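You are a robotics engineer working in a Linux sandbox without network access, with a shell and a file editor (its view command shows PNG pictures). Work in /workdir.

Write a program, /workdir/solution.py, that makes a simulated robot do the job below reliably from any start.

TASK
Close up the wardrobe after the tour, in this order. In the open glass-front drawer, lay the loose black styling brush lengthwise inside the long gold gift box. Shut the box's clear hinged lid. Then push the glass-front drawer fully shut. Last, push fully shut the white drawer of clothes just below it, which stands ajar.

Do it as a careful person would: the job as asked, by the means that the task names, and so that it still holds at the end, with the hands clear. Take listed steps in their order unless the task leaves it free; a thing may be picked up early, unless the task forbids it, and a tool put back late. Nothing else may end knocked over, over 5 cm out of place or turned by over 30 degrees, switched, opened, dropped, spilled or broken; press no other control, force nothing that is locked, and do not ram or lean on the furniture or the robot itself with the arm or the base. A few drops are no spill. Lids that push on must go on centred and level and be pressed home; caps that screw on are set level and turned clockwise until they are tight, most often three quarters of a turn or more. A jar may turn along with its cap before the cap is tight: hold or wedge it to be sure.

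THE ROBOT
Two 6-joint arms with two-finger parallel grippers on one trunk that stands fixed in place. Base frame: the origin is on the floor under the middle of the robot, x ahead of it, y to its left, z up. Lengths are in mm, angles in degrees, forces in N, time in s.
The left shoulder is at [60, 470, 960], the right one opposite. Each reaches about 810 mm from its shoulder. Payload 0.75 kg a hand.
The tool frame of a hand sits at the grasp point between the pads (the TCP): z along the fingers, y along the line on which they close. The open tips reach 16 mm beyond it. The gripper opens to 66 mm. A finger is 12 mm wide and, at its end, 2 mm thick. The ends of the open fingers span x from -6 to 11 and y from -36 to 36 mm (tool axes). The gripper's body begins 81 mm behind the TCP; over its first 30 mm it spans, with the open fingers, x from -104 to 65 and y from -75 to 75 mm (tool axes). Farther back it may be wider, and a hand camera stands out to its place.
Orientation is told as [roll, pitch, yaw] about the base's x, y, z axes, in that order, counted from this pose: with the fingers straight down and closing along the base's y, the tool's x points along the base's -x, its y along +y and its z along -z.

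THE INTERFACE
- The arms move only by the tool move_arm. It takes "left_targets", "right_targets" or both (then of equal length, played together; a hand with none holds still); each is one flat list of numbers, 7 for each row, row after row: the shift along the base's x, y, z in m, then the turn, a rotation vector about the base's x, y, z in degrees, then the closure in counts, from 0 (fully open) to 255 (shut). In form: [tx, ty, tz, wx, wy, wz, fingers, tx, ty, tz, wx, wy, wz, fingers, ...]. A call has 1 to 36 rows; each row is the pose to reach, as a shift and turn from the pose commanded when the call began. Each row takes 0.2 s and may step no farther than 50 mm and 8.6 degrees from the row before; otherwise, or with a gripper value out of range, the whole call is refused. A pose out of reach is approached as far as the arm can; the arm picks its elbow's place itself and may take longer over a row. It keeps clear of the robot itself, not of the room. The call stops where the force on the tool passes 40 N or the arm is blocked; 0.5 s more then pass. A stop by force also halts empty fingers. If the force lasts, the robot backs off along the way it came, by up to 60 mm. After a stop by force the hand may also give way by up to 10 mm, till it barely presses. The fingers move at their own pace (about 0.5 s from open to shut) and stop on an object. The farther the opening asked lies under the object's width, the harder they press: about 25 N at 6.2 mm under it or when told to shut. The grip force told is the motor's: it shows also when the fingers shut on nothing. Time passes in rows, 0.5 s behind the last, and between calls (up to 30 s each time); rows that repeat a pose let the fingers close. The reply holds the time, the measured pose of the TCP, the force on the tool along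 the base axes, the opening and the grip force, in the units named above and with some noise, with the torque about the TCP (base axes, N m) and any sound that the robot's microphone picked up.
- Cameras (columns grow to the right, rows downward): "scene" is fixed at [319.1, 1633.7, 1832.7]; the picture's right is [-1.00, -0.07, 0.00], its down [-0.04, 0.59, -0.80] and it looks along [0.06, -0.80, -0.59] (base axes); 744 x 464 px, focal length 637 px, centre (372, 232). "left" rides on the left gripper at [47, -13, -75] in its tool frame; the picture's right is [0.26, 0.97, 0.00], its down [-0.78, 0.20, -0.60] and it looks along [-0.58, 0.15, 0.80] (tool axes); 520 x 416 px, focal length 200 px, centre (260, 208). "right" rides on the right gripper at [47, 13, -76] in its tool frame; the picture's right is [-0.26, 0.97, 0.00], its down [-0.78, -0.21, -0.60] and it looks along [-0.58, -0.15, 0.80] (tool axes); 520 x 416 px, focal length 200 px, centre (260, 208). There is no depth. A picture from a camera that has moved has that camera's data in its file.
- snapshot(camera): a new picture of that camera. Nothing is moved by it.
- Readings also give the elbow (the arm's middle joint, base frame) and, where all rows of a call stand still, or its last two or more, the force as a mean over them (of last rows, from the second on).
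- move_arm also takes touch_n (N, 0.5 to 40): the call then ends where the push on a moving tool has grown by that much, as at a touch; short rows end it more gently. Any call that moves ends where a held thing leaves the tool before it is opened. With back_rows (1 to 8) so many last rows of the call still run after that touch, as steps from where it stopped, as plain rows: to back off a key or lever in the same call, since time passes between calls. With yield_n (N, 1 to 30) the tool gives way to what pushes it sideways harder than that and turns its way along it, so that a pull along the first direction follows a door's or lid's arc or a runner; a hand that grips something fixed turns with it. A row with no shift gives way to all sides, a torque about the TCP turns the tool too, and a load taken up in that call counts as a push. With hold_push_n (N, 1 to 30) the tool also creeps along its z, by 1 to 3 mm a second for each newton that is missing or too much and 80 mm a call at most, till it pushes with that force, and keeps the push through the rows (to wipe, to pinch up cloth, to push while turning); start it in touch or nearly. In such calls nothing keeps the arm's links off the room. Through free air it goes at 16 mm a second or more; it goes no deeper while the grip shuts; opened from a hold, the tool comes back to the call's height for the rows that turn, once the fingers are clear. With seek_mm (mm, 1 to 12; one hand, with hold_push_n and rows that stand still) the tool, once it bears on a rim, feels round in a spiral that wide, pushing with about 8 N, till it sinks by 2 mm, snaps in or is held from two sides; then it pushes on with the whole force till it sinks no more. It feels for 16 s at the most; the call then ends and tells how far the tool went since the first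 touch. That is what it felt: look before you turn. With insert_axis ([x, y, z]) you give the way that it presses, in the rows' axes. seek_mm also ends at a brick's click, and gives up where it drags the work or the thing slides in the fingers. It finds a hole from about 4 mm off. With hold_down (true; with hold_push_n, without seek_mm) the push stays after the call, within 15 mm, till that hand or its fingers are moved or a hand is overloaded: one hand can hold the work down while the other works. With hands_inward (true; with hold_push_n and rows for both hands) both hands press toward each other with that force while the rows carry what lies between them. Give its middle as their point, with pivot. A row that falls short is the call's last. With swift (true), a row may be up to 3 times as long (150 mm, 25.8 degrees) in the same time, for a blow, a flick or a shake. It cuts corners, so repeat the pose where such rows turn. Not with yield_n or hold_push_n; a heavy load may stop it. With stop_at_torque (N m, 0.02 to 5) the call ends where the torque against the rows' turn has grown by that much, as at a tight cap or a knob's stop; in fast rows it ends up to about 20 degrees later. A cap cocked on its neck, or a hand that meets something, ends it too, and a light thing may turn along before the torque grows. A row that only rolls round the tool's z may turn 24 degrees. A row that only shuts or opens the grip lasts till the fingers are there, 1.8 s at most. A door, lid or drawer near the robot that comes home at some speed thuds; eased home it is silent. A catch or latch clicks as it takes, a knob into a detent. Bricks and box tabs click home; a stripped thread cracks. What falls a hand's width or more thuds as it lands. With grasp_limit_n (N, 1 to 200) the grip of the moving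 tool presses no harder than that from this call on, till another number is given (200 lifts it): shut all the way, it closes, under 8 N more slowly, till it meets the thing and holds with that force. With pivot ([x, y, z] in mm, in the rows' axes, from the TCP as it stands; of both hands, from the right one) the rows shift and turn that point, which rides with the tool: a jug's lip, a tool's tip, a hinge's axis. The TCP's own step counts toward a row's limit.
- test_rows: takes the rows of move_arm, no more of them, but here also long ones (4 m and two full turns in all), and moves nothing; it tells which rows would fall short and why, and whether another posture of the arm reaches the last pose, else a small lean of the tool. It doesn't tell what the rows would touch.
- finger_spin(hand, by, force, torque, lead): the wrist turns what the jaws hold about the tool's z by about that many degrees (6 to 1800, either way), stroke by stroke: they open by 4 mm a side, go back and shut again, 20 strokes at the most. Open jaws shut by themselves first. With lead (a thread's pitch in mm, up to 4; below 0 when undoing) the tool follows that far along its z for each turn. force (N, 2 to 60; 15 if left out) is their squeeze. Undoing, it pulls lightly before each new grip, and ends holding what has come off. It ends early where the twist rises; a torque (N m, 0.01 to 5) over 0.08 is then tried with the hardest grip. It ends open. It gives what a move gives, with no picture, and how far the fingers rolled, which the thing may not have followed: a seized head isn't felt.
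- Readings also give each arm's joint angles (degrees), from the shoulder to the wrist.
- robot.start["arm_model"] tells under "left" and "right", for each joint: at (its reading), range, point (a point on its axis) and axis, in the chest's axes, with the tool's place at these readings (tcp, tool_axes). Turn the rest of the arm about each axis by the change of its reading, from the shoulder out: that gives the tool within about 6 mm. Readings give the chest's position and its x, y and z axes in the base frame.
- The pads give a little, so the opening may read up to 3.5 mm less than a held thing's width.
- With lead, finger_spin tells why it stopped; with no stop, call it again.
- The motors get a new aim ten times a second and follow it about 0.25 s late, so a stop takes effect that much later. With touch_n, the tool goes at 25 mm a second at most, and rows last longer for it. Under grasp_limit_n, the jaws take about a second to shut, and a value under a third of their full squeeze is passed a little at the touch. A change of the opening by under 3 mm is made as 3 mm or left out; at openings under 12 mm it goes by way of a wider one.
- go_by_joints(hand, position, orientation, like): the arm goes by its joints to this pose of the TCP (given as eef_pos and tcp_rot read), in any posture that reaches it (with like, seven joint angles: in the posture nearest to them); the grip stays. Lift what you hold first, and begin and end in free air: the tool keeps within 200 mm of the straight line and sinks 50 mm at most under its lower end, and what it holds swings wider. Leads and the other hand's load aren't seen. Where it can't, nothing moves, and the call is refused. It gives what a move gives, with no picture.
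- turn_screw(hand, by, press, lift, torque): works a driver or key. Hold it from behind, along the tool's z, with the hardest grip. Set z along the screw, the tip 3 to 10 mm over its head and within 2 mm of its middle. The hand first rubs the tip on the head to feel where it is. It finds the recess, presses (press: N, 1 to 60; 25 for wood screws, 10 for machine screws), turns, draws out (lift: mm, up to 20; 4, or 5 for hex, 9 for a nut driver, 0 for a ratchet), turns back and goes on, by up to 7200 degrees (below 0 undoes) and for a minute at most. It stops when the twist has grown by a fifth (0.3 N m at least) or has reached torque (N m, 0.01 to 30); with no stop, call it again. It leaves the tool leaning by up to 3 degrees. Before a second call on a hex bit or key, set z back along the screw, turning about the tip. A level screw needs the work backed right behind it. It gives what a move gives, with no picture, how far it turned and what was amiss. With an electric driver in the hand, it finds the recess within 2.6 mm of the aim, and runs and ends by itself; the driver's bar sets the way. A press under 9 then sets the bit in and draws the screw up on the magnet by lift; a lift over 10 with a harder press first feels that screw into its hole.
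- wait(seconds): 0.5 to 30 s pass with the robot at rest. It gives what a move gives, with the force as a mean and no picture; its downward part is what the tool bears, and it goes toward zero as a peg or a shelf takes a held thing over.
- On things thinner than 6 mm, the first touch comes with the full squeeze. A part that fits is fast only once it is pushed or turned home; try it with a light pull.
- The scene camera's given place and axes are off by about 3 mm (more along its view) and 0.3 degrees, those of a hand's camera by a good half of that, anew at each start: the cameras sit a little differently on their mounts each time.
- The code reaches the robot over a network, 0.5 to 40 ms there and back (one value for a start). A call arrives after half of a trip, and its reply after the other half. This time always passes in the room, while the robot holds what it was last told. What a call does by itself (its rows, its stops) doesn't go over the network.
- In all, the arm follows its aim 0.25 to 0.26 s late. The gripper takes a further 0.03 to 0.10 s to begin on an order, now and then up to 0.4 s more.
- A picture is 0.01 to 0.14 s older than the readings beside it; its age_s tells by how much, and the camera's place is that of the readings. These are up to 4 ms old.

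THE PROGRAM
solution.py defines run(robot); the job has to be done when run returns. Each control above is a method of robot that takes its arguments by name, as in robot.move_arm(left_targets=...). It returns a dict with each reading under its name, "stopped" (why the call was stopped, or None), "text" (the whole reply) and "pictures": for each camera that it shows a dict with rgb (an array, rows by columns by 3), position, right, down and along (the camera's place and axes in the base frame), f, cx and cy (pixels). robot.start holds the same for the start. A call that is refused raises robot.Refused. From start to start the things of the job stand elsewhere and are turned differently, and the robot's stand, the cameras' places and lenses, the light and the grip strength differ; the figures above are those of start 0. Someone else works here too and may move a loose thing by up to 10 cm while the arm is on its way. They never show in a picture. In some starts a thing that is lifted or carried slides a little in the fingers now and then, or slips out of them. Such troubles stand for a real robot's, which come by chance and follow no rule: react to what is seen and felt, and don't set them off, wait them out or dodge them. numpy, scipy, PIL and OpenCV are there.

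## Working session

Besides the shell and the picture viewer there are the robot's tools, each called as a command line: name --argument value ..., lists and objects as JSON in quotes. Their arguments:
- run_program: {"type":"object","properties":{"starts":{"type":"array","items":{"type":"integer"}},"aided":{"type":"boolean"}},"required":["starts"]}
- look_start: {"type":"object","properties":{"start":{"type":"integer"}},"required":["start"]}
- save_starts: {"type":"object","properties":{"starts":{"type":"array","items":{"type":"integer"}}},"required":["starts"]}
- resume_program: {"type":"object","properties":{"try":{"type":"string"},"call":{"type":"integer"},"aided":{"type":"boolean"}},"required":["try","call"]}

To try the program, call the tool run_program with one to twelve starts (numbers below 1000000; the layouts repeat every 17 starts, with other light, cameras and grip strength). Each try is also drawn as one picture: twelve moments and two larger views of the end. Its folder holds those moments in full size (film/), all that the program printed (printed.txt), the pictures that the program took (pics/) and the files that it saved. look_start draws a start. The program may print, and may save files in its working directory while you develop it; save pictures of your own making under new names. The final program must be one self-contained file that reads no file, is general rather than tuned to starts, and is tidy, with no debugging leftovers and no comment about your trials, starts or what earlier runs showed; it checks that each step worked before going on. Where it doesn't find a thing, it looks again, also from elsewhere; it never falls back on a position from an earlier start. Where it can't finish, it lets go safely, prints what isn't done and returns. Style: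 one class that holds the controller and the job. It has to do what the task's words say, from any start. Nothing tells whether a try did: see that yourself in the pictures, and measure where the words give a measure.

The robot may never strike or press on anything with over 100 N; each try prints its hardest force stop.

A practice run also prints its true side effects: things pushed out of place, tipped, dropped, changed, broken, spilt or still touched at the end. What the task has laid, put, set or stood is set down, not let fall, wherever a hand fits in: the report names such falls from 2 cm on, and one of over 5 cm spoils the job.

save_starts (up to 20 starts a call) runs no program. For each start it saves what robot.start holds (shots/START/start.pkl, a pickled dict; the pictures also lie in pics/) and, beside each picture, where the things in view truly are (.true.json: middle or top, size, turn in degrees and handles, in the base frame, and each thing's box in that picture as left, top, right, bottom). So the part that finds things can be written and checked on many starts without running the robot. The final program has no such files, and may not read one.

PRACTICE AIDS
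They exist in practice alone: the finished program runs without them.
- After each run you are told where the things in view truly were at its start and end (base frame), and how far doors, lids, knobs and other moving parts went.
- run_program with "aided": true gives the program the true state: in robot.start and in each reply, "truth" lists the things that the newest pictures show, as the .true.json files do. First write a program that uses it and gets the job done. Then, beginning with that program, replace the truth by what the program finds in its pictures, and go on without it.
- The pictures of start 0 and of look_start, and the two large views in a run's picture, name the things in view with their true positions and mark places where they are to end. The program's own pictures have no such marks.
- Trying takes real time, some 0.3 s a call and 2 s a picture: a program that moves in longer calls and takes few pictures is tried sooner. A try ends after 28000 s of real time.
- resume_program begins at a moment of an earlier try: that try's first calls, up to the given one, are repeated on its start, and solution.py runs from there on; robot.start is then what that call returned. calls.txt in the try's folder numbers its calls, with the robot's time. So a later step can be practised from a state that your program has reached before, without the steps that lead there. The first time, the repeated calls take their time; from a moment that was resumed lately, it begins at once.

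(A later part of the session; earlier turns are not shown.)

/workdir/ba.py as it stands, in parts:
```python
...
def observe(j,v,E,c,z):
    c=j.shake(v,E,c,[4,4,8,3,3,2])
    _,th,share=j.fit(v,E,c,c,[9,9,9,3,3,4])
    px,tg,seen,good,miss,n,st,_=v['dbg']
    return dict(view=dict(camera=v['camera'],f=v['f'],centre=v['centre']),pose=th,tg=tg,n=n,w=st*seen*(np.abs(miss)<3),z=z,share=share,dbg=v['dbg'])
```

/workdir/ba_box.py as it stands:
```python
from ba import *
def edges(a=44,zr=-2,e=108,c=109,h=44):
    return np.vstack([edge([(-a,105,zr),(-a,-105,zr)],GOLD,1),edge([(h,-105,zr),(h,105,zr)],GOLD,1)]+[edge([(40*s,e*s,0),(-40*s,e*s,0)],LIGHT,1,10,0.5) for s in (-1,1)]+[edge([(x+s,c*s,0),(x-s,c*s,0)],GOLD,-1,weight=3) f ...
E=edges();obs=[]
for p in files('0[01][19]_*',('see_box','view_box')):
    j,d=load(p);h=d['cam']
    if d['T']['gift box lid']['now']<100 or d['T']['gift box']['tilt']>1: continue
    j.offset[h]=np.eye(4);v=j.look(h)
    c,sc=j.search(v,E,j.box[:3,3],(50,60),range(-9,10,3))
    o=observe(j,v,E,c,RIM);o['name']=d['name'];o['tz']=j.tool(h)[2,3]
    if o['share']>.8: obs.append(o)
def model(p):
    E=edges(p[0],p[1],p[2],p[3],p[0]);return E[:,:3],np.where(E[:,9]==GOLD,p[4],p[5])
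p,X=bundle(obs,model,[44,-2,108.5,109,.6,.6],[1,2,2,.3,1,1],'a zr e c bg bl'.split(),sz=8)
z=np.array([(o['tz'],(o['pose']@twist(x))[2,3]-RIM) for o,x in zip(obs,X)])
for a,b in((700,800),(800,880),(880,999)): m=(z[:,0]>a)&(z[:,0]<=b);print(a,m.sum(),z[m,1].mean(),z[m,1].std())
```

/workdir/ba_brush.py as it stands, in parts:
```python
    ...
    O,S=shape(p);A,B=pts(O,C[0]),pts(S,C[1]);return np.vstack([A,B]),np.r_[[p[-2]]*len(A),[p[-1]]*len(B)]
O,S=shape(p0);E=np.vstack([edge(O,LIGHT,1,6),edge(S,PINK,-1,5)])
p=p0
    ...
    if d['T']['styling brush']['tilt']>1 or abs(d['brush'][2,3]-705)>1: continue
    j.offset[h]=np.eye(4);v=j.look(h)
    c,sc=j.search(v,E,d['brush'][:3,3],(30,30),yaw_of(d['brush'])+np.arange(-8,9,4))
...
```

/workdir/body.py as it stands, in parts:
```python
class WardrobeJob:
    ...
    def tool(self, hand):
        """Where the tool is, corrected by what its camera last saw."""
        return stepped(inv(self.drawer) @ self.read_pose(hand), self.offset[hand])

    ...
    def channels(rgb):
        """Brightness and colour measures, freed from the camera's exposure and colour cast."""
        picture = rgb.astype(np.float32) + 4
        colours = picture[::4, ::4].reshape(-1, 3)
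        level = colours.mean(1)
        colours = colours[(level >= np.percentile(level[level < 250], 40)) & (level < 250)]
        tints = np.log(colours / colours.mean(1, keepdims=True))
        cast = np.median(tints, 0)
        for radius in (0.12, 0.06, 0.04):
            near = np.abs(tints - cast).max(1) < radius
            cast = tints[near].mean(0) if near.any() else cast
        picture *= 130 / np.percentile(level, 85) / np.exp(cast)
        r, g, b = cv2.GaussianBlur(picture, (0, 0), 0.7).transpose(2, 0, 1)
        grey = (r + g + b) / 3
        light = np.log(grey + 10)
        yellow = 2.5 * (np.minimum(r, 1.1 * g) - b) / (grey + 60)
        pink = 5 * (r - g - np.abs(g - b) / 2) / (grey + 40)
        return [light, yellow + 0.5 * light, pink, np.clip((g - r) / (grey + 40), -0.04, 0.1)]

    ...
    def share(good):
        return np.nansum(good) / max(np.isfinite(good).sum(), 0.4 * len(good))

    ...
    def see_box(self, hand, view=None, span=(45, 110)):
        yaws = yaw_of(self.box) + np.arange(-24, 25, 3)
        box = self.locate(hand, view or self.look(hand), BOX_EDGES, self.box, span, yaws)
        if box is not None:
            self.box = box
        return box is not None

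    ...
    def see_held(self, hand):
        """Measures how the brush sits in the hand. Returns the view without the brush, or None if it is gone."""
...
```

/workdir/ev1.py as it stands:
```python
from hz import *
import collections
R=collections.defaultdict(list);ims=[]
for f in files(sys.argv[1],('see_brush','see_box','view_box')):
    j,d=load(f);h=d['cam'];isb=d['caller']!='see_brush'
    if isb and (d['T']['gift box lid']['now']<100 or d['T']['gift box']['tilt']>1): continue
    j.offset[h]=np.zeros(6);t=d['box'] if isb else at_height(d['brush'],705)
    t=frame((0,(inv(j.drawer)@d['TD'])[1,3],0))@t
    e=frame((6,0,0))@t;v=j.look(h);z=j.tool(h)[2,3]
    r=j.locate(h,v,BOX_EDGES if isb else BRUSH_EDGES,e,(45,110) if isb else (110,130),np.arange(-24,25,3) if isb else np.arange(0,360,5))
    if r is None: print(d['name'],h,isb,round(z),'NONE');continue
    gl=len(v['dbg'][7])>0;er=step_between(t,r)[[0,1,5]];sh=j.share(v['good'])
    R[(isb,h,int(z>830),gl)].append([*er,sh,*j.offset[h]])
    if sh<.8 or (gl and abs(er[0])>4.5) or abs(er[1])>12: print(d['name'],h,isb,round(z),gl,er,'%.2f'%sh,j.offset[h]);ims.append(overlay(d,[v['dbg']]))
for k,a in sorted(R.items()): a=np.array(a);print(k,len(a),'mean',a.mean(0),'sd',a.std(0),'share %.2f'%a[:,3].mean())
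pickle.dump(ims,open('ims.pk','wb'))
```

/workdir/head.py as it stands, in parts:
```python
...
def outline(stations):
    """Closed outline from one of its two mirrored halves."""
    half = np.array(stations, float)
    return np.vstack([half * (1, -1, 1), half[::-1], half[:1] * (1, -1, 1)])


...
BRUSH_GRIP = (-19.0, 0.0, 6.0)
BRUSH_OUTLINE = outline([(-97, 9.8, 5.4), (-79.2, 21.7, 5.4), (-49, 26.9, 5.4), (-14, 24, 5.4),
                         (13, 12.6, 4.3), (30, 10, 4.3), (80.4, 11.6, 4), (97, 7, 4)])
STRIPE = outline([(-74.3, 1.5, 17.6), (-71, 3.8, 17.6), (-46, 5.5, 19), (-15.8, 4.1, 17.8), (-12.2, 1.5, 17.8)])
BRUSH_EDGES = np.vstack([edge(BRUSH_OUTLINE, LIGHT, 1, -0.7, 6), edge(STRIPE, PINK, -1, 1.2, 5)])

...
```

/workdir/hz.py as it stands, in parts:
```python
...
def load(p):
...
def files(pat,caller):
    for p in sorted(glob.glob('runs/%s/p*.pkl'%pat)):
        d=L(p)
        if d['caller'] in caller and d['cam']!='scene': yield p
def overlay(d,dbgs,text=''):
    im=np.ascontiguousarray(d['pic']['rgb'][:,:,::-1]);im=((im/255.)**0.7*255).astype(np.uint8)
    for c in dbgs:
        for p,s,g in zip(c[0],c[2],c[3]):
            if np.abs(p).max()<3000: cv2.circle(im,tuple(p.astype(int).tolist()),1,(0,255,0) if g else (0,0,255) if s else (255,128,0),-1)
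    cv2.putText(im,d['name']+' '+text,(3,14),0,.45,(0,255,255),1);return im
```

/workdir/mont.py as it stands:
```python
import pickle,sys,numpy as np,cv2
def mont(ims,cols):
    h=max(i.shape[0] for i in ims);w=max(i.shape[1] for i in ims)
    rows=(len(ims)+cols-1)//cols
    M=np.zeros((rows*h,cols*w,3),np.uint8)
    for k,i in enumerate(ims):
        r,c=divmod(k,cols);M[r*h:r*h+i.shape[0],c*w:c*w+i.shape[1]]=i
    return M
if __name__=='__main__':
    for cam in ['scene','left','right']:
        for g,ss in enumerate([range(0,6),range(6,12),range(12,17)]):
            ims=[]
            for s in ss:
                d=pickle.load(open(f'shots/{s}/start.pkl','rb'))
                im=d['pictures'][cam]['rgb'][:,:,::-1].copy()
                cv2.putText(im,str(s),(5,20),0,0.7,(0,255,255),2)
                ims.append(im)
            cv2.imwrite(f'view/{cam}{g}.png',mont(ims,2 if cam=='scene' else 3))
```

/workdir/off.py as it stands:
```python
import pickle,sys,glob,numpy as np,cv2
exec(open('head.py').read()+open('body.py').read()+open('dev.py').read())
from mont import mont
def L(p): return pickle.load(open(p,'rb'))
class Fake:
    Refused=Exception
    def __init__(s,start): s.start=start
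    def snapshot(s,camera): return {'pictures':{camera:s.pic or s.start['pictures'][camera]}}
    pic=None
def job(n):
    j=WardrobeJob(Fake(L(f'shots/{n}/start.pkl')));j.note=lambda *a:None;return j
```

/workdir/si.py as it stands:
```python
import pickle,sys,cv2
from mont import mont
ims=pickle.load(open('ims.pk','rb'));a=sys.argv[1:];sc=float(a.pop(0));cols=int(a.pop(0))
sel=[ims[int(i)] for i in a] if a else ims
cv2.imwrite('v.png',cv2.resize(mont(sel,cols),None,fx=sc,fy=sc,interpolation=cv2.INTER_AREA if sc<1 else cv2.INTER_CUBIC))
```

View /workdir/v.png

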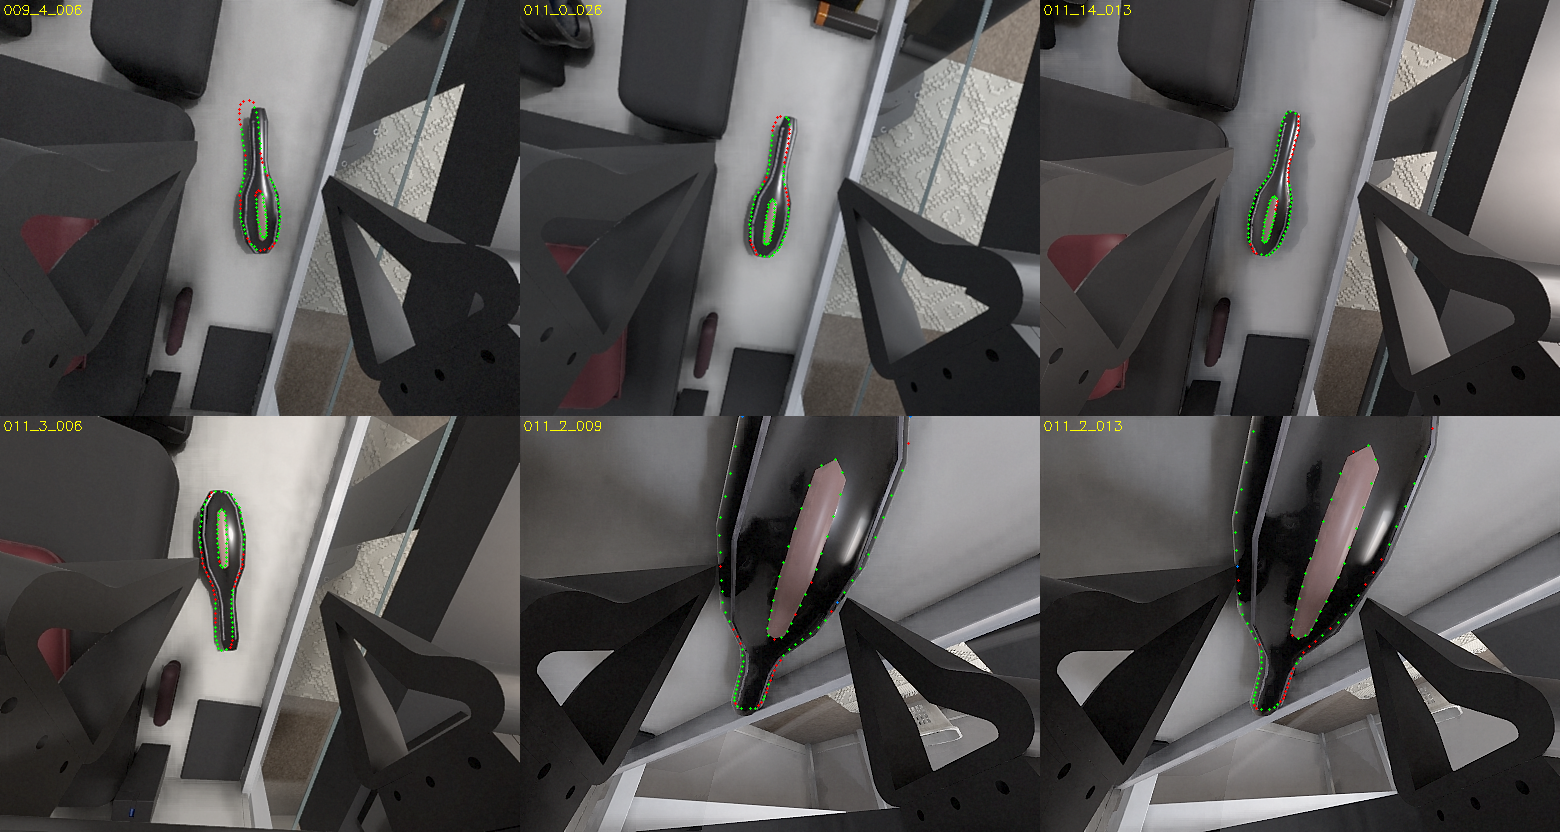

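```bash
cd /workdir && nproc && for k in 3 5; do mkdir -p k$k; cp *.py k$k/; ln -sfn ../runs k$k/runs; ln -sfn ../shots k$k/shots; sed -i "s/return \[light, yellow/return [cv2.morphologyEx(light, cv2.MORPH_OPEN, np.ones(($k, $k))), yellow/" k$k/body.py; (cd k$k; OMP_NUM_THREADS=1 python ev1.py '0[01][019]_*' > out.txt) & done; wait; for k in 3 5; do echo $k; cut -c1-200 k$k/out.txt; done
```

```text
2
3
009_0_004 left True 784 False [ 5.6 -0.1  0. ] 0.76 [12.5 -2.6  1.5 -1.4 -2.3 -0. ]
009_0_007 left True 785 False [ 5.6 -0.1  0.1] 0.79 [12.1 -2.2  1.7 -1.5 -2.5 -0.6]
009_4_006 left False 888 True [ 1.7 -0.5  3.8] 0.68 [ 1.4  0.7 -3.5  0.2 -0.9 -1.6]
009_5_009 left False 890 True [2.2 0.6 4. ] 0.74 [-0.   0.   1.1  0.2 -0.  -2. ]
011_0_016 left False 894 True [2.6 0.  2.7] 0.78 [ 8.6  0.1  3.8  0.1 -2.3 -0.8]
011_0_026 left False 893 True [ 2.5 -0.1  2.6] 0.76 [ 8.6  0.3  4.1  0.1 -2.3 -0.9]
011_1_009 left False 713 False [5.7 0.  0.3] 0.68 [-6.4  1.8  2.5  0.5  3.4 -2.7]
011_1_018 right True 890 True [ 5.   0.6 -1. ] 0.95 [-0.6 -7.8  0.4 -2.8 -0.4  0.4]
011_14_009 left False 714 False [ 5.5 -0.2  0. ] 0.78 [10.7  4.2 -1.9  0.6 -1.   0.2]
011_14_014 left False 850 False [ 5.7 -0.   0.2] 0.77 [ 5.5  0.3  2.2  0.5 -0.3 -2.4]
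011_2_002 right True 899 True [5.4 0.8 0.3] 1.00 [ 0.9  0.1 11.6 -0.1  0.7 -1. ]
011_2_004 right True 781 False [5.8 0.3 0.2] 0.76 [ 6.1 -7.1  3.2 -0.6 -1.4 -2.8]
011_2_009 left False 716 False [5.9 0.5 0.3] 0.71 [ 7.8 -2.2 -1.1  1.6 -1.9 -2.9]
011_2_013 left False 714 False [5.6 0.1 0.3] 0.79 [ 6.8 -1.4 -2.2 -0.4  0.  -3.2]
011_3_004 right True 780 False [6.2 0.  0.3] 0.76 [-0.9  0.4  3.9  0.9 -1.  -3.3]
011_3_016 left False 846 True [ 4.6 -0.9 -1.9] 0.97 [-4.   3.3  0.6  1.2  1.5 -0.1]
011_3_027 left False 888 True [ 2.8 -0.8 -2.6] 0.73 [-3.7  4.3 -0.6  1.6  1.8  2.6]
011_3_048 left True 854 True [ 3.5 -2.  -1.9] 0.79 [ 0.5  3.8 -3.8  1.   0.7  0.8]
011_9_012 left False 711 False [ 5.8 -0.1  0.1] 0.70 [-0.8  2.6  2.6  0.2  1.4 -0.4]
011_9_022 left False 710 False [5.7 0.1 0.1] 0.72 [-0.2  2.   1.9  1.8  2.  -0.6]
011_9_032 right True 786 False [6.  0.1 0.1] 0.77 [ 4.4 -0.8  0.2  0.4 -1.4 -1. ]
011_9_048 left False 708 False [5.9 0.  0.1] 0.80 [ 0.8  1.7  1.4  0.8 -0.3 -0.9]
011_9_066 left True 788 False [ 6.1  0.  -0. ] 0.74 [ 1.  -1.3  1.3 -0.3 -1.1 -0.2]
(False, 'left', 0, False) 49 mean [ 5.7 -0.   0.   0.9  6.6  0.9  0.2  0.4 -0.6 -0.3] sd [0.2 0.2 0.2 0.1 5.3 3.2 2.1 1.  1.8 1.5] share 0.91
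(False, 'left', 1, False) 12 mean [ 5.8  0.  -0.   1.   5.1  0.5  0.8  0.5 -0.6 -0.1] sd [0.2 0.1 0.2 0.1 4.  2.4 2.1 1.  1.4 1.4] share 0.95
(False, 'left', 1, True) 40 mean [-0.  -0.1  0.3  0.9  0.6  1.6  1.   0.6 -0.4 -0.2] sd [2.1 1.1 1.6 0.1 4.2 1.9 2.  0.9 1.4 1.1] share 0.92
(True, 'left', 0, False) 9 mean [ 5.7  0.   0.   0.8  7.8 -1.4 -0.2 -0.4 -1.4  0. ] sd [0.2 0.1 0.1 0.1 5.6 2.2 2.3 1.  1.5 1. ] share 0.84
(True, 'left', 1, False) 3 mean [ 5.7 -0.1  0.   1.   9.2 -3.1  1.1 -1.7 -2.  -0.5] sd [0.  0.  0.  0.  0.3 0.3 0.2 0.1 0.1 0.2] share 0.95
(True, 'left', 1, True) 16 mean [ 1.2 -0.9 -0.4  0.9  3.7 -2.5  1.4 -1.4 -1.1 -0.7] sd [1.9 1.5 0.8 0.1 3.8 2.5 2.5 1.1 0.8 0.8] share 0.95
(True, 'right', 0, False) 9 mean [ 5.8  0.1  0.1  0.9  5.7 -2.3  1.  -0.5 -1.  -0.6] sd [0.2 0.1 0.1 0.1 2.7 3.3 1.7 1.  0.7 1.6] share 0.88
(True, 'right', 1, False) 11 mean [ 5.8  0.2  0.   1.   3.5 -3.1  3.1 -0.  -0.3 -0.5] sd [0.1 0.1 0.1 0.  2.7 2.9 4.4 0.9 0.8 1.3] share 0.95
(True, 'right', 1, True) 29 mean [ 1.5 -0.2  0.1  1.  -0.2 -0.8  3.7 -0.7  0.  -0.9] sd [1.6 1.  0.6 0.  2.5 3.1 3.5 0.8 0.7 1.1] share 0.99
5
009_0_004 left True 784 False [ 5.6 -0.1  0. ] 0.76 [12.5 -2.5  1.5 -1.4 -2.4 -0. ]
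009_0_007 left True 785 False [ 5.7 -0.1  0.1] 0.77 [12.1 -2.2  1.7 -1.5 -2.5 -0.6]
009_0_009 left False 893 True [-5.7 -1.6  0.1] 0.95 [ 5.9 -0.   2.  -0.  -1.5  0.4]
009_5_004 right True 785 False [ 5.8 -0.2 -0. ] 0.78 [ 8.3  0.9  0.4 -0.7 -2.   0.2]
011_1_004 right True 788 False [ 5.9  0.1 -0.1] 0.75 [ 4.8 -8.9 -1.9 -3.2 -1.2  1.5]
011_1_018 right True 890 True [ 4.9  0.6 -0.9] 0.93 [-0.7 -7.8  0.5 -2.8 -0.4  0.4]
011_14_009 left False 714 False [ 5.5 -0.2  0. ] 0.79 [10.7  4.1 -1.9  0.5 -0.9  0.2]
011_14_016 left False 715 False [ 5.3 -0.2  0.1] 0.79 [10.9  3.9 -1.3  0.2 -0.1 -0.2]
011_2_002 right True 899 True [5.5 0.9 0.3] 0.98 [ 0.8  0.1 11.7 -0.1  0.7 -1. ]
011_2_004 right True 781 False [5.8 0.3 0.2] 0.79 [ 6.1 -7.   3.2 -0.6 -1.5 -2.8]
011_2_009 left False 716 False [6.  0.4 0.2] 0.69 [ 8.2 -2.3 -0.9  1.2 -3.1 -2.7]
011_2_013 left False 714 False [5.9 0.  0.2] 0.70 [ 7.8 -1.4 -1.6 -0.9 -2.3 -2.5]
011_3_004 right True 780 False [6.2 0.  0.3] 0.76 [-0.9  0.4  3.9  0.8 -1.  -3.4]
011_3_011 left False 709 False [ 5.9  0.1 -0.1] 0.78 [ 1.6 -2.2  1.6 -0.2  0.4  1.4]
011_3_016 left False 846 True [ 4.7 -1.  -1.8] 0.97 [-3.7  3.2  0.9  1.2  1.5  0. ]
011_3_018 left False 709 False [5.5 0.2 0. ] 0.76 [1.8 0.5 2.4 1.9 3.4 1.3]
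011_3_048 left True 854 True [ 3.3 -1.8 -1.9] 0.75 [ 0.4  3.8 -3.9  1.1  0.7  0.8]
011_9_004 right True 786 False [ 5.9 -0.1  0.1] 0.77 [ 5.   1.9 -0.4  0.1 -1.6 -1.8]
011_9_012 left False 711 False [ 6.3 -0.1 -0. ] 0.78 [ 0.1  2.2  1.7  0.5 -1.8  0. ]
011_9_022 left False 710 False [5.7 0.1 0.1] 0.70 [ 0.1  2.2  2.   1.7  1.5 -0.6]
011_9_032 right True 786 False [ 6.  -0.1  0.1] 0.72 [ 4.6  1.6 -0.5  0.2 -1.5 -1.3]
011_9_048 left False 708 False [6.  0.  0.1] 0.79 [ 1.   1.3  1.5  0.8 -0.7 -1. ]
011_9_066 left True 788 False [ 6.1  0.  -0. ] 0.74 [ 1.  -1.3  1.3 -0.3 -1.  -0.2]
(False, 'left', 0, False) 49 mean [ 5.7 -0.   0.   0.9  6.7  1.   0.   0.4 -0.8 -0.2] sd [0.3 0.2 0.2 0.1 5.2 3.  2.  0.9 1.7 1.4] share 0.89
(False, 'left', 1, False) 12 mean [ 5.8  0.  -0.   1.   5.1  0.6  0.7  0.5 -0.6  0.1] sd [0.2 0.1 0.1 0.  4.  2.4 2.3 1.  1.4 1.2] share 0.97
(False, 'left', 1, True) 40 mean [-0.7 -0.3 -0.   1.   0.7  1.5  1.4  0.6 -0.4 -0.1] sd [2.  1.3 0.9 0.  4.  2.  1.8 0.9 1.3 1. ] share 0.96
(True, 'left', 0, False) 9 mean [ 5.7  0.   0.1  0.8  7.8 -1.3 -0.2 -0.4 -1.4  0. ] sd [0.2 0.1 0.1 0.1 5.5 2.2 2.3 1.  1.5 1. ] share 0.83
(True, 'left', 1, False) 3 mean [ 5.8 -0.1  0.   0.9  9.  -3.1  1.1 -1.7 -2.1 -0.5] sd [0.  0.  0.  0.  0.3 0.3 0.2 0.1 0.1 0.2] share 0.92
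(True, 'left', 1, True) 16 mean [ 1.1 -0.9 -0.4  0.9  3.6 -2.5  1.4 -1.4 -1.1 -0.6] sd [1.9 1.5 0.8 0.1 3.8 2.5 2.5 1.1 0.8 0.7] share 0.93
(True, 'right', 0, False) 9 mean [ 5.9 -0.   0.1  0.8  5.6 -1.1  0.7 -0.5 -1.3 -0.8] sd [0.2 0.1 0.1 0.1 2.7 3.8 1.8 1.1 0.7 1.6] share 0.82
(True, 'right', 1, False) 11 mean [ 5.8  0.2  0.   0.9  3.4 -3.   3.  -0.1 -0.3 -0.5] sd [0.1 0.1 0.1 0.  2.7 2.9 4.5 1.  0.8 1.3] share 0.91
(True, 'right', 1, True) 29 mean [ 1.5 -0.2  0.1  1.  -0.2 -0.8  3.7 -0.7 -0.  -0.9] sd [1.6 1.  0.6 0.  2.6 3.1 3.5 0.8 0.7 1.1] share 0.97
```

```bash
cd /workdir && cp k5/body.py body.py && rm -rf k3 k5 && sed -i 's/edge(O,LIGHT,1,6),edge(S,PINK,-1,5)/edge(O,LIGHT,1,0,6),edge(S,PINK,-1,0,5)/; s/j.offset\[h\]=np.eye(4)/j.offset[h]=np.zeros(6)/; s/c,sc=j.search(v,E,d\[.brush.\]\[:3,3\]/c,sc=j.search(v,E,(inv(j.drawer)@d["TD"]@d["brush"])[:3,3]/' ba_brush.py && sed -i "s/_,th,share=j.fit(v,E,c,c,\[9,9,9,3,3,4\])/_,th,share=j.fit(v,E,c,c,[9,9,9,3,3,4]);share=j.share(share)/" ba.py && sed -i 's/GOLD,1)/GOLD,1,0)/g; s/LIGHT,1,10/LIGHT,1,0,10/; s/GOLD,-1,weight/GOLD,-1,0,weight/; s/j.offset\[h\]=np.eye(4)/j.offset[h]=np.zeros(6)/' ba_box.py && (OMP_NUM_THREADS=1 python ba_brush.py > o1.txt & OMP_NUM_THREADS=1 python ba_box.py > o2.txt; wait; cat o1.txt o2.txt)
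```

```text
101 94 0.9080975833753286
rms 0.52 L 96.8±0.4 w0 10.0±0.2 x1 -79.2±0.5 w1 21.7±0.2 x2 -49.3±0.5 w2 26.8±0.2 x3 -13.9±0.4 w3 24.0±0.2 x4 12.8±0.5 w4 12.6±0.2 x5 30.8±0.9 w5 9.9±0.1 x6 80.4±0.7 w6 11.6±0.1 w7 7.2±0.2 zh 5.9±0.6 zn 4.7±0.7 ze 4.2±0.9 s0 -74.7±0.4 s1 -71.6±0.5 sw1 3.8±0.1 sw2 5.7±0.1 s3 -15.4±0.4 sw3 4.2±0.1 s4 -12.1±0.4 z0 17.7±0.5 z2 18.9±0.3 z4 17.6±0.5 bl -0.6±0.1 bp 1.2±0.1
101 99 0.8715358383838603
rms 0.55 L 96.9±0.4 w0 9.7±0.2 x1 -79.4±0.5 w1 21.5±0.2 x2 -49.4±0.5 w2 26.7±0.2 x3 -13.9±0.4 w3 23.9±0.2 x4 13.0±0.5 w4 12.5±0.2 x5 30.5±0.9 w5 9.8±0.1 x6 80.4±0.7 w6 11.6±0.1 w7 6.8±0.2 zh 6.3±0.5 zn 4.9±0.6 ze 5.0±0.8 s0 -74.4±0.4 s1 -71.1±0.4 sw1 3.8±0.1 sw2 5.5±0.1 s3 -16.0±0.4 sw3 4.1±0.1 s4 -12.5±0.3 z0 17.6±0.5 z2 18.9±0.3 z4 18.0±0.5 bl -0.6±0.1 bp 1.3±0.1
700 22 -0.23755141247169254 2.227009990313024
740 25 -0.2388496962033332 2.2109847317368736
800 26 -0.6576454696218854 2.3314830773204496
870 26 0.004166153468789757 2.401625781754626
rms 0.43 a 43.7±0.5 zr -1.2±0.9 e 107.1±0.7 c 108.6±0.3 bg 0.7±0.2 bl 1.2±0.6
700 15 0.6277595273973778 2.4850929144241327
800 15 -0.4195294446499626 2.188771557162652
880 38 -3.957779822593789 3.6871023705288897
```

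```bash
cd /workdir && python - <<'E'
h=open('head.py').read()
a=h.index('BRUSH_OUTLINE =');b=h.index('STRIPE =')
h=h[:a]+'''BRUSH_OUTLINE = outline([(-97, 10, 6), (-79.3, 21.7, 6), (-49.3, 26.8, 6), (-14, 24, 6),
                         (13, 12.6, 4.8), (30.5, 9.9, 4.8), (80.4, 11.6, 4.5), (97, 7, 4.5)])
'''+h[b:]
h=h.replace('LIGHT, 1, -0.7, 6','LIGHT, 1, -0.6, 6')
open('head.py','w').write(h)
E
cat > ev2.py <<'E'
from hz import *
ims=[]
def ypr(T):
    x=T[:3,0]*np.sign(-T[1,0]);return np.r_[T[:3,3],np.degrees(np.arctan2(x[0],-x[1])),np.degrees(np.arcsin(T[2,0])),np.degrees(np.arcsin(T[2,1]))]
for f in files(sys.argv[1],('see_held',)):
    j,d=load(f);h='left';z=j.tool(h)[2,3]
    if j.held is None or d['reading']['left_width']<15: continue
    over=j.tool(h)[1,3]<-250
    if not over and len(sys.argv)>2: continue
    v=j.see_held(h)
    import copy
    g=v['dbg'] if 'dbg' in v else None
    sh=j.share(np.where(g[2],g[3],np.nan));tb=d['T']['styling brush']
    msg='%s z%d sh %.2f'%(d['name'],z,sh)
    if over:
        j.box=inv(j.drawer)@d['TD']@d['box'];j.offset[h]=np.zeros(6)
        ok=j.see_box(h,v,span=(20,4))
        if ok:
            rel=ypr(inv(j.box)@j.tool(h)@j.held);tr=ypr(inv(d['box'])@d['brush']);gd=v['good']
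            print(msg,'box %.2f'%j.share(gd),'ends',int(np.nansum(gd[52:60])),int(np.nansum(gd[60:68])),int(np.nansum(gd[68:])),'err',(rel-tr)[:4],'pitch,roll',rel[4:],'tilt',tb['tilt'],'off',j.offset[h])
        else: print(msg,'NOBOX')
        ims.append(overlay(d,[g,v['dbg']]))
    else: print(msg,ypr(j.tool(h)@j.held)[4:],'tilt',tb['tilt'],'z',(j.tool(h)@j.held)[2,3].round()-tb['centre'][2])
pickle.dump(ims,open('ims.pk','wb'))
E
python ev2.py '0[01][019]_*' x
```

```text
009_0_014 z838 sh 0.70 box 0.59 ends 2 0 2 err [ 2.1 -2.4 -5.7  1. ] pitch,roll [-0.9 10.8] tilt 8 off [ 3.3 -1.4  1.  -0.3 -1.   0.5]
009_0_015 z841 sh 0.63 box 0.59 ends 2 0 1 err [  0.4  -4.3 -10.4   1.6] pitch,roll [ 1.2 10.9] tilt 10 off [ 4.2 -1.4 -1.6 -0.2 -1.1  0.5]
009_0_016 z790 sh 0.70 box 0.77 ends 0 0 0 err [ -6.3  -3.9 -12.1  -4.7] pitch,roll [-4.1 12.5] tilt 9 off [-0.7  0.3 -9.3  0.3 -3.7 -4.1]
009_0_017 z763 sh 0.38 NOBOX
009_4_011 z837 sh 0.65 box 0.69 ends 0 0 2 err [-0.6 -1.  -4.3 -0.2] pitch,roll [ 0.7 -3.1] tilt 3 off [ 0.3  1.1 -0.1  0.2  0.5 -0.2]
009_4_012 z842 sh 0.78 box 0.62 ends 0 0 2 err [-0.7  0.5 -0.7 -0.2] pitch,roll [ 0.8 -0.6] tilt 1 off [-4.   0.1  1.9 -0.7  1.  -1. ]
009_4_013 z787 sh 0.62 box 0.87 ends 0 2 3 err [-0.4  0.3  0.   0.8] pitch,roll [ 0.2 -3.6] tilt 2 off [ 1.5  1.4  4.7 -1.7  0.3  0.5]
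009_4_014 z744 sh 0.46 box 0.83 ends 0 4 0 err [ 0.6  0.2 -5.5 -0. ] pitch,roll [-1.2 -3.7] tilt 2 off [ 2.4  1.3 -1.3 -0.4 -0.5 -0.1]
009_5_026 z838 sh 0.63 box 0.66 ends 2 0 3 err [ -0.5  -0.2 -11.9   0.1] pitch,roll [ 0.8 12.1] tilt 11 off [-4.  -0.  -2.2  0.1 -0.2 -1.8]
009_5_027 z842 sh 0.65 box 0.62 ends 2 0 3 err [ -1.5  -1.7 -11.6   0.6] pitch,roll [ 1.8 13.2] tilt 12 off [-4.9 -0.5 -2.5  0.3 -0.6 -2.1]
009_5_028 z786 sh 0.56 box 1.00 ends 3 2 2 err [ 1.7 -0.6 -9.3 -0.8] pitch,roll [-1.  12.8] tilt 11 off [-2.7 -3.3 -1.5  0.2  0.2 -2.7]
009_5_029 z743 sh 0.47 box 0.94 ends 0 4 0 err [ 1.9 -2.8 -9.7 -0.5] pitch,roll [-0.7  9.4] tilt 12 off [-3.1 -6.  -1.1 -0.3  0.3 -2.3]
011_0_013 z797 sh 0.68 box 0.83 ends 0 1 0 err [ 2.4 -2.6 -3.7  1.4] pitch,roll [-1.   9.1] tilt 6 off [ 3.4 -1.7  2.3 -0.2 -0.6  0.7]
011_0_023 z795 sh 0.64 box 0.80 ends 0 1 0 err [ 2.4 -1.2 -5.1  1.2] pitch,roll [-0.7  6.8] tilt 5 off [ 2.9 -0.9  2.4 -0.2 -0.4  0.8]
011_0_033 z794 sh 0.64 box 0.87 ends 1 1 1 err [ 2.  -0.2 -4.9  1.4] pitch,roll [-0.3  7. ] tilt 5 off [ 2.9 -0.1  1.8 -0.1 -0.7  0.6]
011_0_034 z772 sh 0.60 box 0.80 ends 0 1 1 err [ 3.6  2.4 -8.8  1.5] pitch,roll [-1.2  9.7] tilt 6 off [ 4.7  2.8 -1.9  0.4 -0.7  0.7]
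011_0_035 z744 sh 0.55 box 0.83 ends 0 7 0 err [-0.3 -1.  -6.2 -0.6] pitch,roll [-2.7  4. ] tilt 5 off [ 3.6  3.5 -2.4  0.7 -1.1  0.9]
011_1_013 z794 sh 0.62 box 0.83 ends 0 0 0 err [ 4.5  6.1 -5.3  1.3] pitch,roll [-1.2  9.7] tilt 7 off [-3.4  1.2  0.6  0.6  0.7 -0.7]
011_1_014 z772 sh 0.67 box 0.87 ends 0 2 1 err [ 4.3  0.6 -9.1  1.1] pitch,roll [-0.6 10. ] tilt 7 off [-4.2 -3.7 -2.8 -0.1  0.7 -0.9]
011_1_015 z742 sh 0.48 box 0.80 ends 0 6 0 err [ 3.2  3.3 -7.5  1.1] pitch,roll [-1.5  9.9] tilt 7 off [-5.7 -0.6 -1.9  0.6 -0.  -0.5]
011_14_027 z794 sh 0.62 box 0.94 ends 2 1 1 err [ 0.7  1.  -7.3  1.5] pitch,roll [1.  2.6] tilt 4 off [ 1.1 -0.1 -1.1  0.6  0.1 -0.1]
011_14_028 z774 sh 0.58 box 0.90 ends 0 1 1 err [ 3.5  3.3 -8.   0.4] pitch,roll [-0.8  8.5] tilt 4 off [ 3.2  2.9 -1.9  0.7 -0.7 -0.1]
011_14_029 z743 sh 0.43 box 0.80 ends 0 7 0 err [ 2.6  1.2 -7.9  0.7] pitch,roll [-0.5  6.2] tilt 5 off [ 3.2  1.5 -3.5  0.2  0.1  0.1]
011_2_024 z793 sh 0.50 box 0.82 ends 0 0 2 err [ 1.7  0.9 -4.   0.6] pitch,roll [-1.4  7.5] tilt 8 off [-1.7 -4.8 -0.8  0.4 -0.4 -1.5]
011_2_025 z773 sh 0.47 box 0.94 ends 0 1 2 err [ 2.6  2.3 -5.1 -0.1] pitch,roll [-1.9  8.6] tilt 8 off [-1.7 -3.3 -1.2 -0.   1.1 -1.8]
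011_2_026 z743 sh 0.43 box 0.90 ends 0 7 0 err [ 1.   2.9 -5.6  0.6] pitch,roll [-1.4 11.4] tilt 8 off [-3.3 -2.2 -2.8  0.1 -1.3 -1.8]
011_3_022 z793 sh 0.62 box 0.86 ends 2 3 1 err [ 1.3 -1.7 -0.1 -1.3] pitch,roll [  0.5 -18.7] tilt 15 off [-0.3  2.4 -4.2  2.   1.1  2.2]
011_3_023 z771 sh 0.57 box 0.83 ends 3 2 2 err [ 2.7 -6.   1.6 -1.6] pitch,roll [ -1.7 -18.9] tilt 15 off [ 1.4 -1.4 -2.   1.4  1.4  1.9]
011_3_024 z742 sh 0.54 box 0.66 ends 0 0 1 err [ 1.5 -5.7 -0.2  0.3] pitch,roll [ -4. -19.] tilt 15 off [ 1.2 -1.7 -1.8  0.3  0.6  2.2]
011_3_034 z792 sh 0.62 box 0.76 ends 1 0 1 err [ 1.  -0.8 -5.2  1.1] pitch,roll [-2.9 -0.2] tilt 3 off [-0.3  2.6 -4.5  1.7  0.8  2.5]
011_3_044 z794 sh 0.73 box 0.80 ends 2 1 1 err [ 0.9 -0.8 -4.8  0.2] pitch,roll [-4.4  9.8] tilt 6 off [ 0.1  2.4 -4.   1.9  0.7  2.5]
011_3_045 z772 sh 0.63 box 0.76 ends 0 1 1 err [ 0.6 -0.8 -0.7  0.4] pitch,roll [-0.7 10.8] tilt 5 off [-1.2  2.1 -2.3  1.   1.1  2.3]
011_3_046 z741 sh 0.56 box 0.83 ends 0 7 0 err [ 1.6 -4.3 -0.1  1. ] pitch,roll [-0.3  7.9] tilt 5 off [-1.1 -1.4 -2.   0.6  1.8  2.2]
011_9_016 z791 sh 0.62 box 0.69 ends 0 1 3 err [1.7 2.9 0.7 0.1] pitch,roll [ -4.9 -12.1] tilt 6 off [-2.2 -0.1  5.3 -1.7 -1.1 -0. ]
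011_9_026 z794 sh 0.63 box 0.87 ends 1 2 2 err [ 2.8 -0.3 -0.7 -0.3] pitch,roll [ -2.  -14.7] tilt 13 off [-0.8 -3.2  3.2 -0.5  0.1 -0.2]
011_9_027 z774 sh 0.59 box 0.78 ends 0 3 2 err [-0.1  0.  -5.8  0.2] pitch,roll [ -1.3 -12.7] tilt 12 off [-3.6 -2.1 -2.7  0.9  1.7  0.1]
011_9_028 z745 sh 0.47 box 0.62 ends 0 0 0 err [-4.  -3.5 -8.   3.6] pitch,roll [  0.8 -13.1] tilt 11 off [-4.7  0.9 -2.2  0.4  1.   0. ]
011_9_041 z793 sh 0.60 box 0.69 ends 0 0 1 err [ 3.1  3.6 -5.4  0.9] pitch,roll [-0.3  4.5] tilt 4 off [ 0.1 -1.6  1.9 -0.2  0.2  0. ]
011_9_042 z775 sh 0.64 box 0.69 ends 0 0 1 err [  3.4   4.7 -12.6   0.4] pitch,roll [-1.7  7.5] tilt 4 off [-0.5 -1.8 -3.1  0.1  0.2 -0.1]
011_9_052 z793 sh 0.59 box 0.76 ends 0 0 1 err [ 2.9  4.1 -4.4  0. ] pitch,roll [-0.5  8.2] tilt 7 off [-0.8 -1.1  1.7 -0.1  0.2 -0. ]
011_9_053 z772 sh 0.55 box 0.83 ends 0 3 1 err [  3.8   3.7 -10.3   0.1] pitch,roll [-2.8 10.8] tilt 7 off [-0.7 -1.7 -3.2  0.2  0.9 -0.1]
011_9_063 z795 sh 0.55 box 0.80 ends 0 1 2 err [ 2.8  0.8 -3.   0.7] pitch,roll [-0.1 11.4] tilt 13 off [-0.1 -3.3  2.2 -0.   0.9  0.3]
011_9_064 z776 sh 0.49 box 0.82 ends 0 4 1 err [  2.7   0.6 -10.2   0.8] pitch,roll [ 1.3 14. ] tilt 13 off [-0.6 -1.5 -3.5  0.1  1.2 -0.1]
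011_9_065 z745 sh 0.45 box 0.83 ends 0 7 0 err [ 3.8 -1.1 -7.8  0.1] pitch,roll [-0.2 16.2] tilt 13 off [-0.7 -3.8 -3.6 -0.3  0.4 -0.3]
```

```bash
cd /workdir && python si.py 1 3 26 27 28 17 18 19 34 35 36
```

```text
(no output)
```

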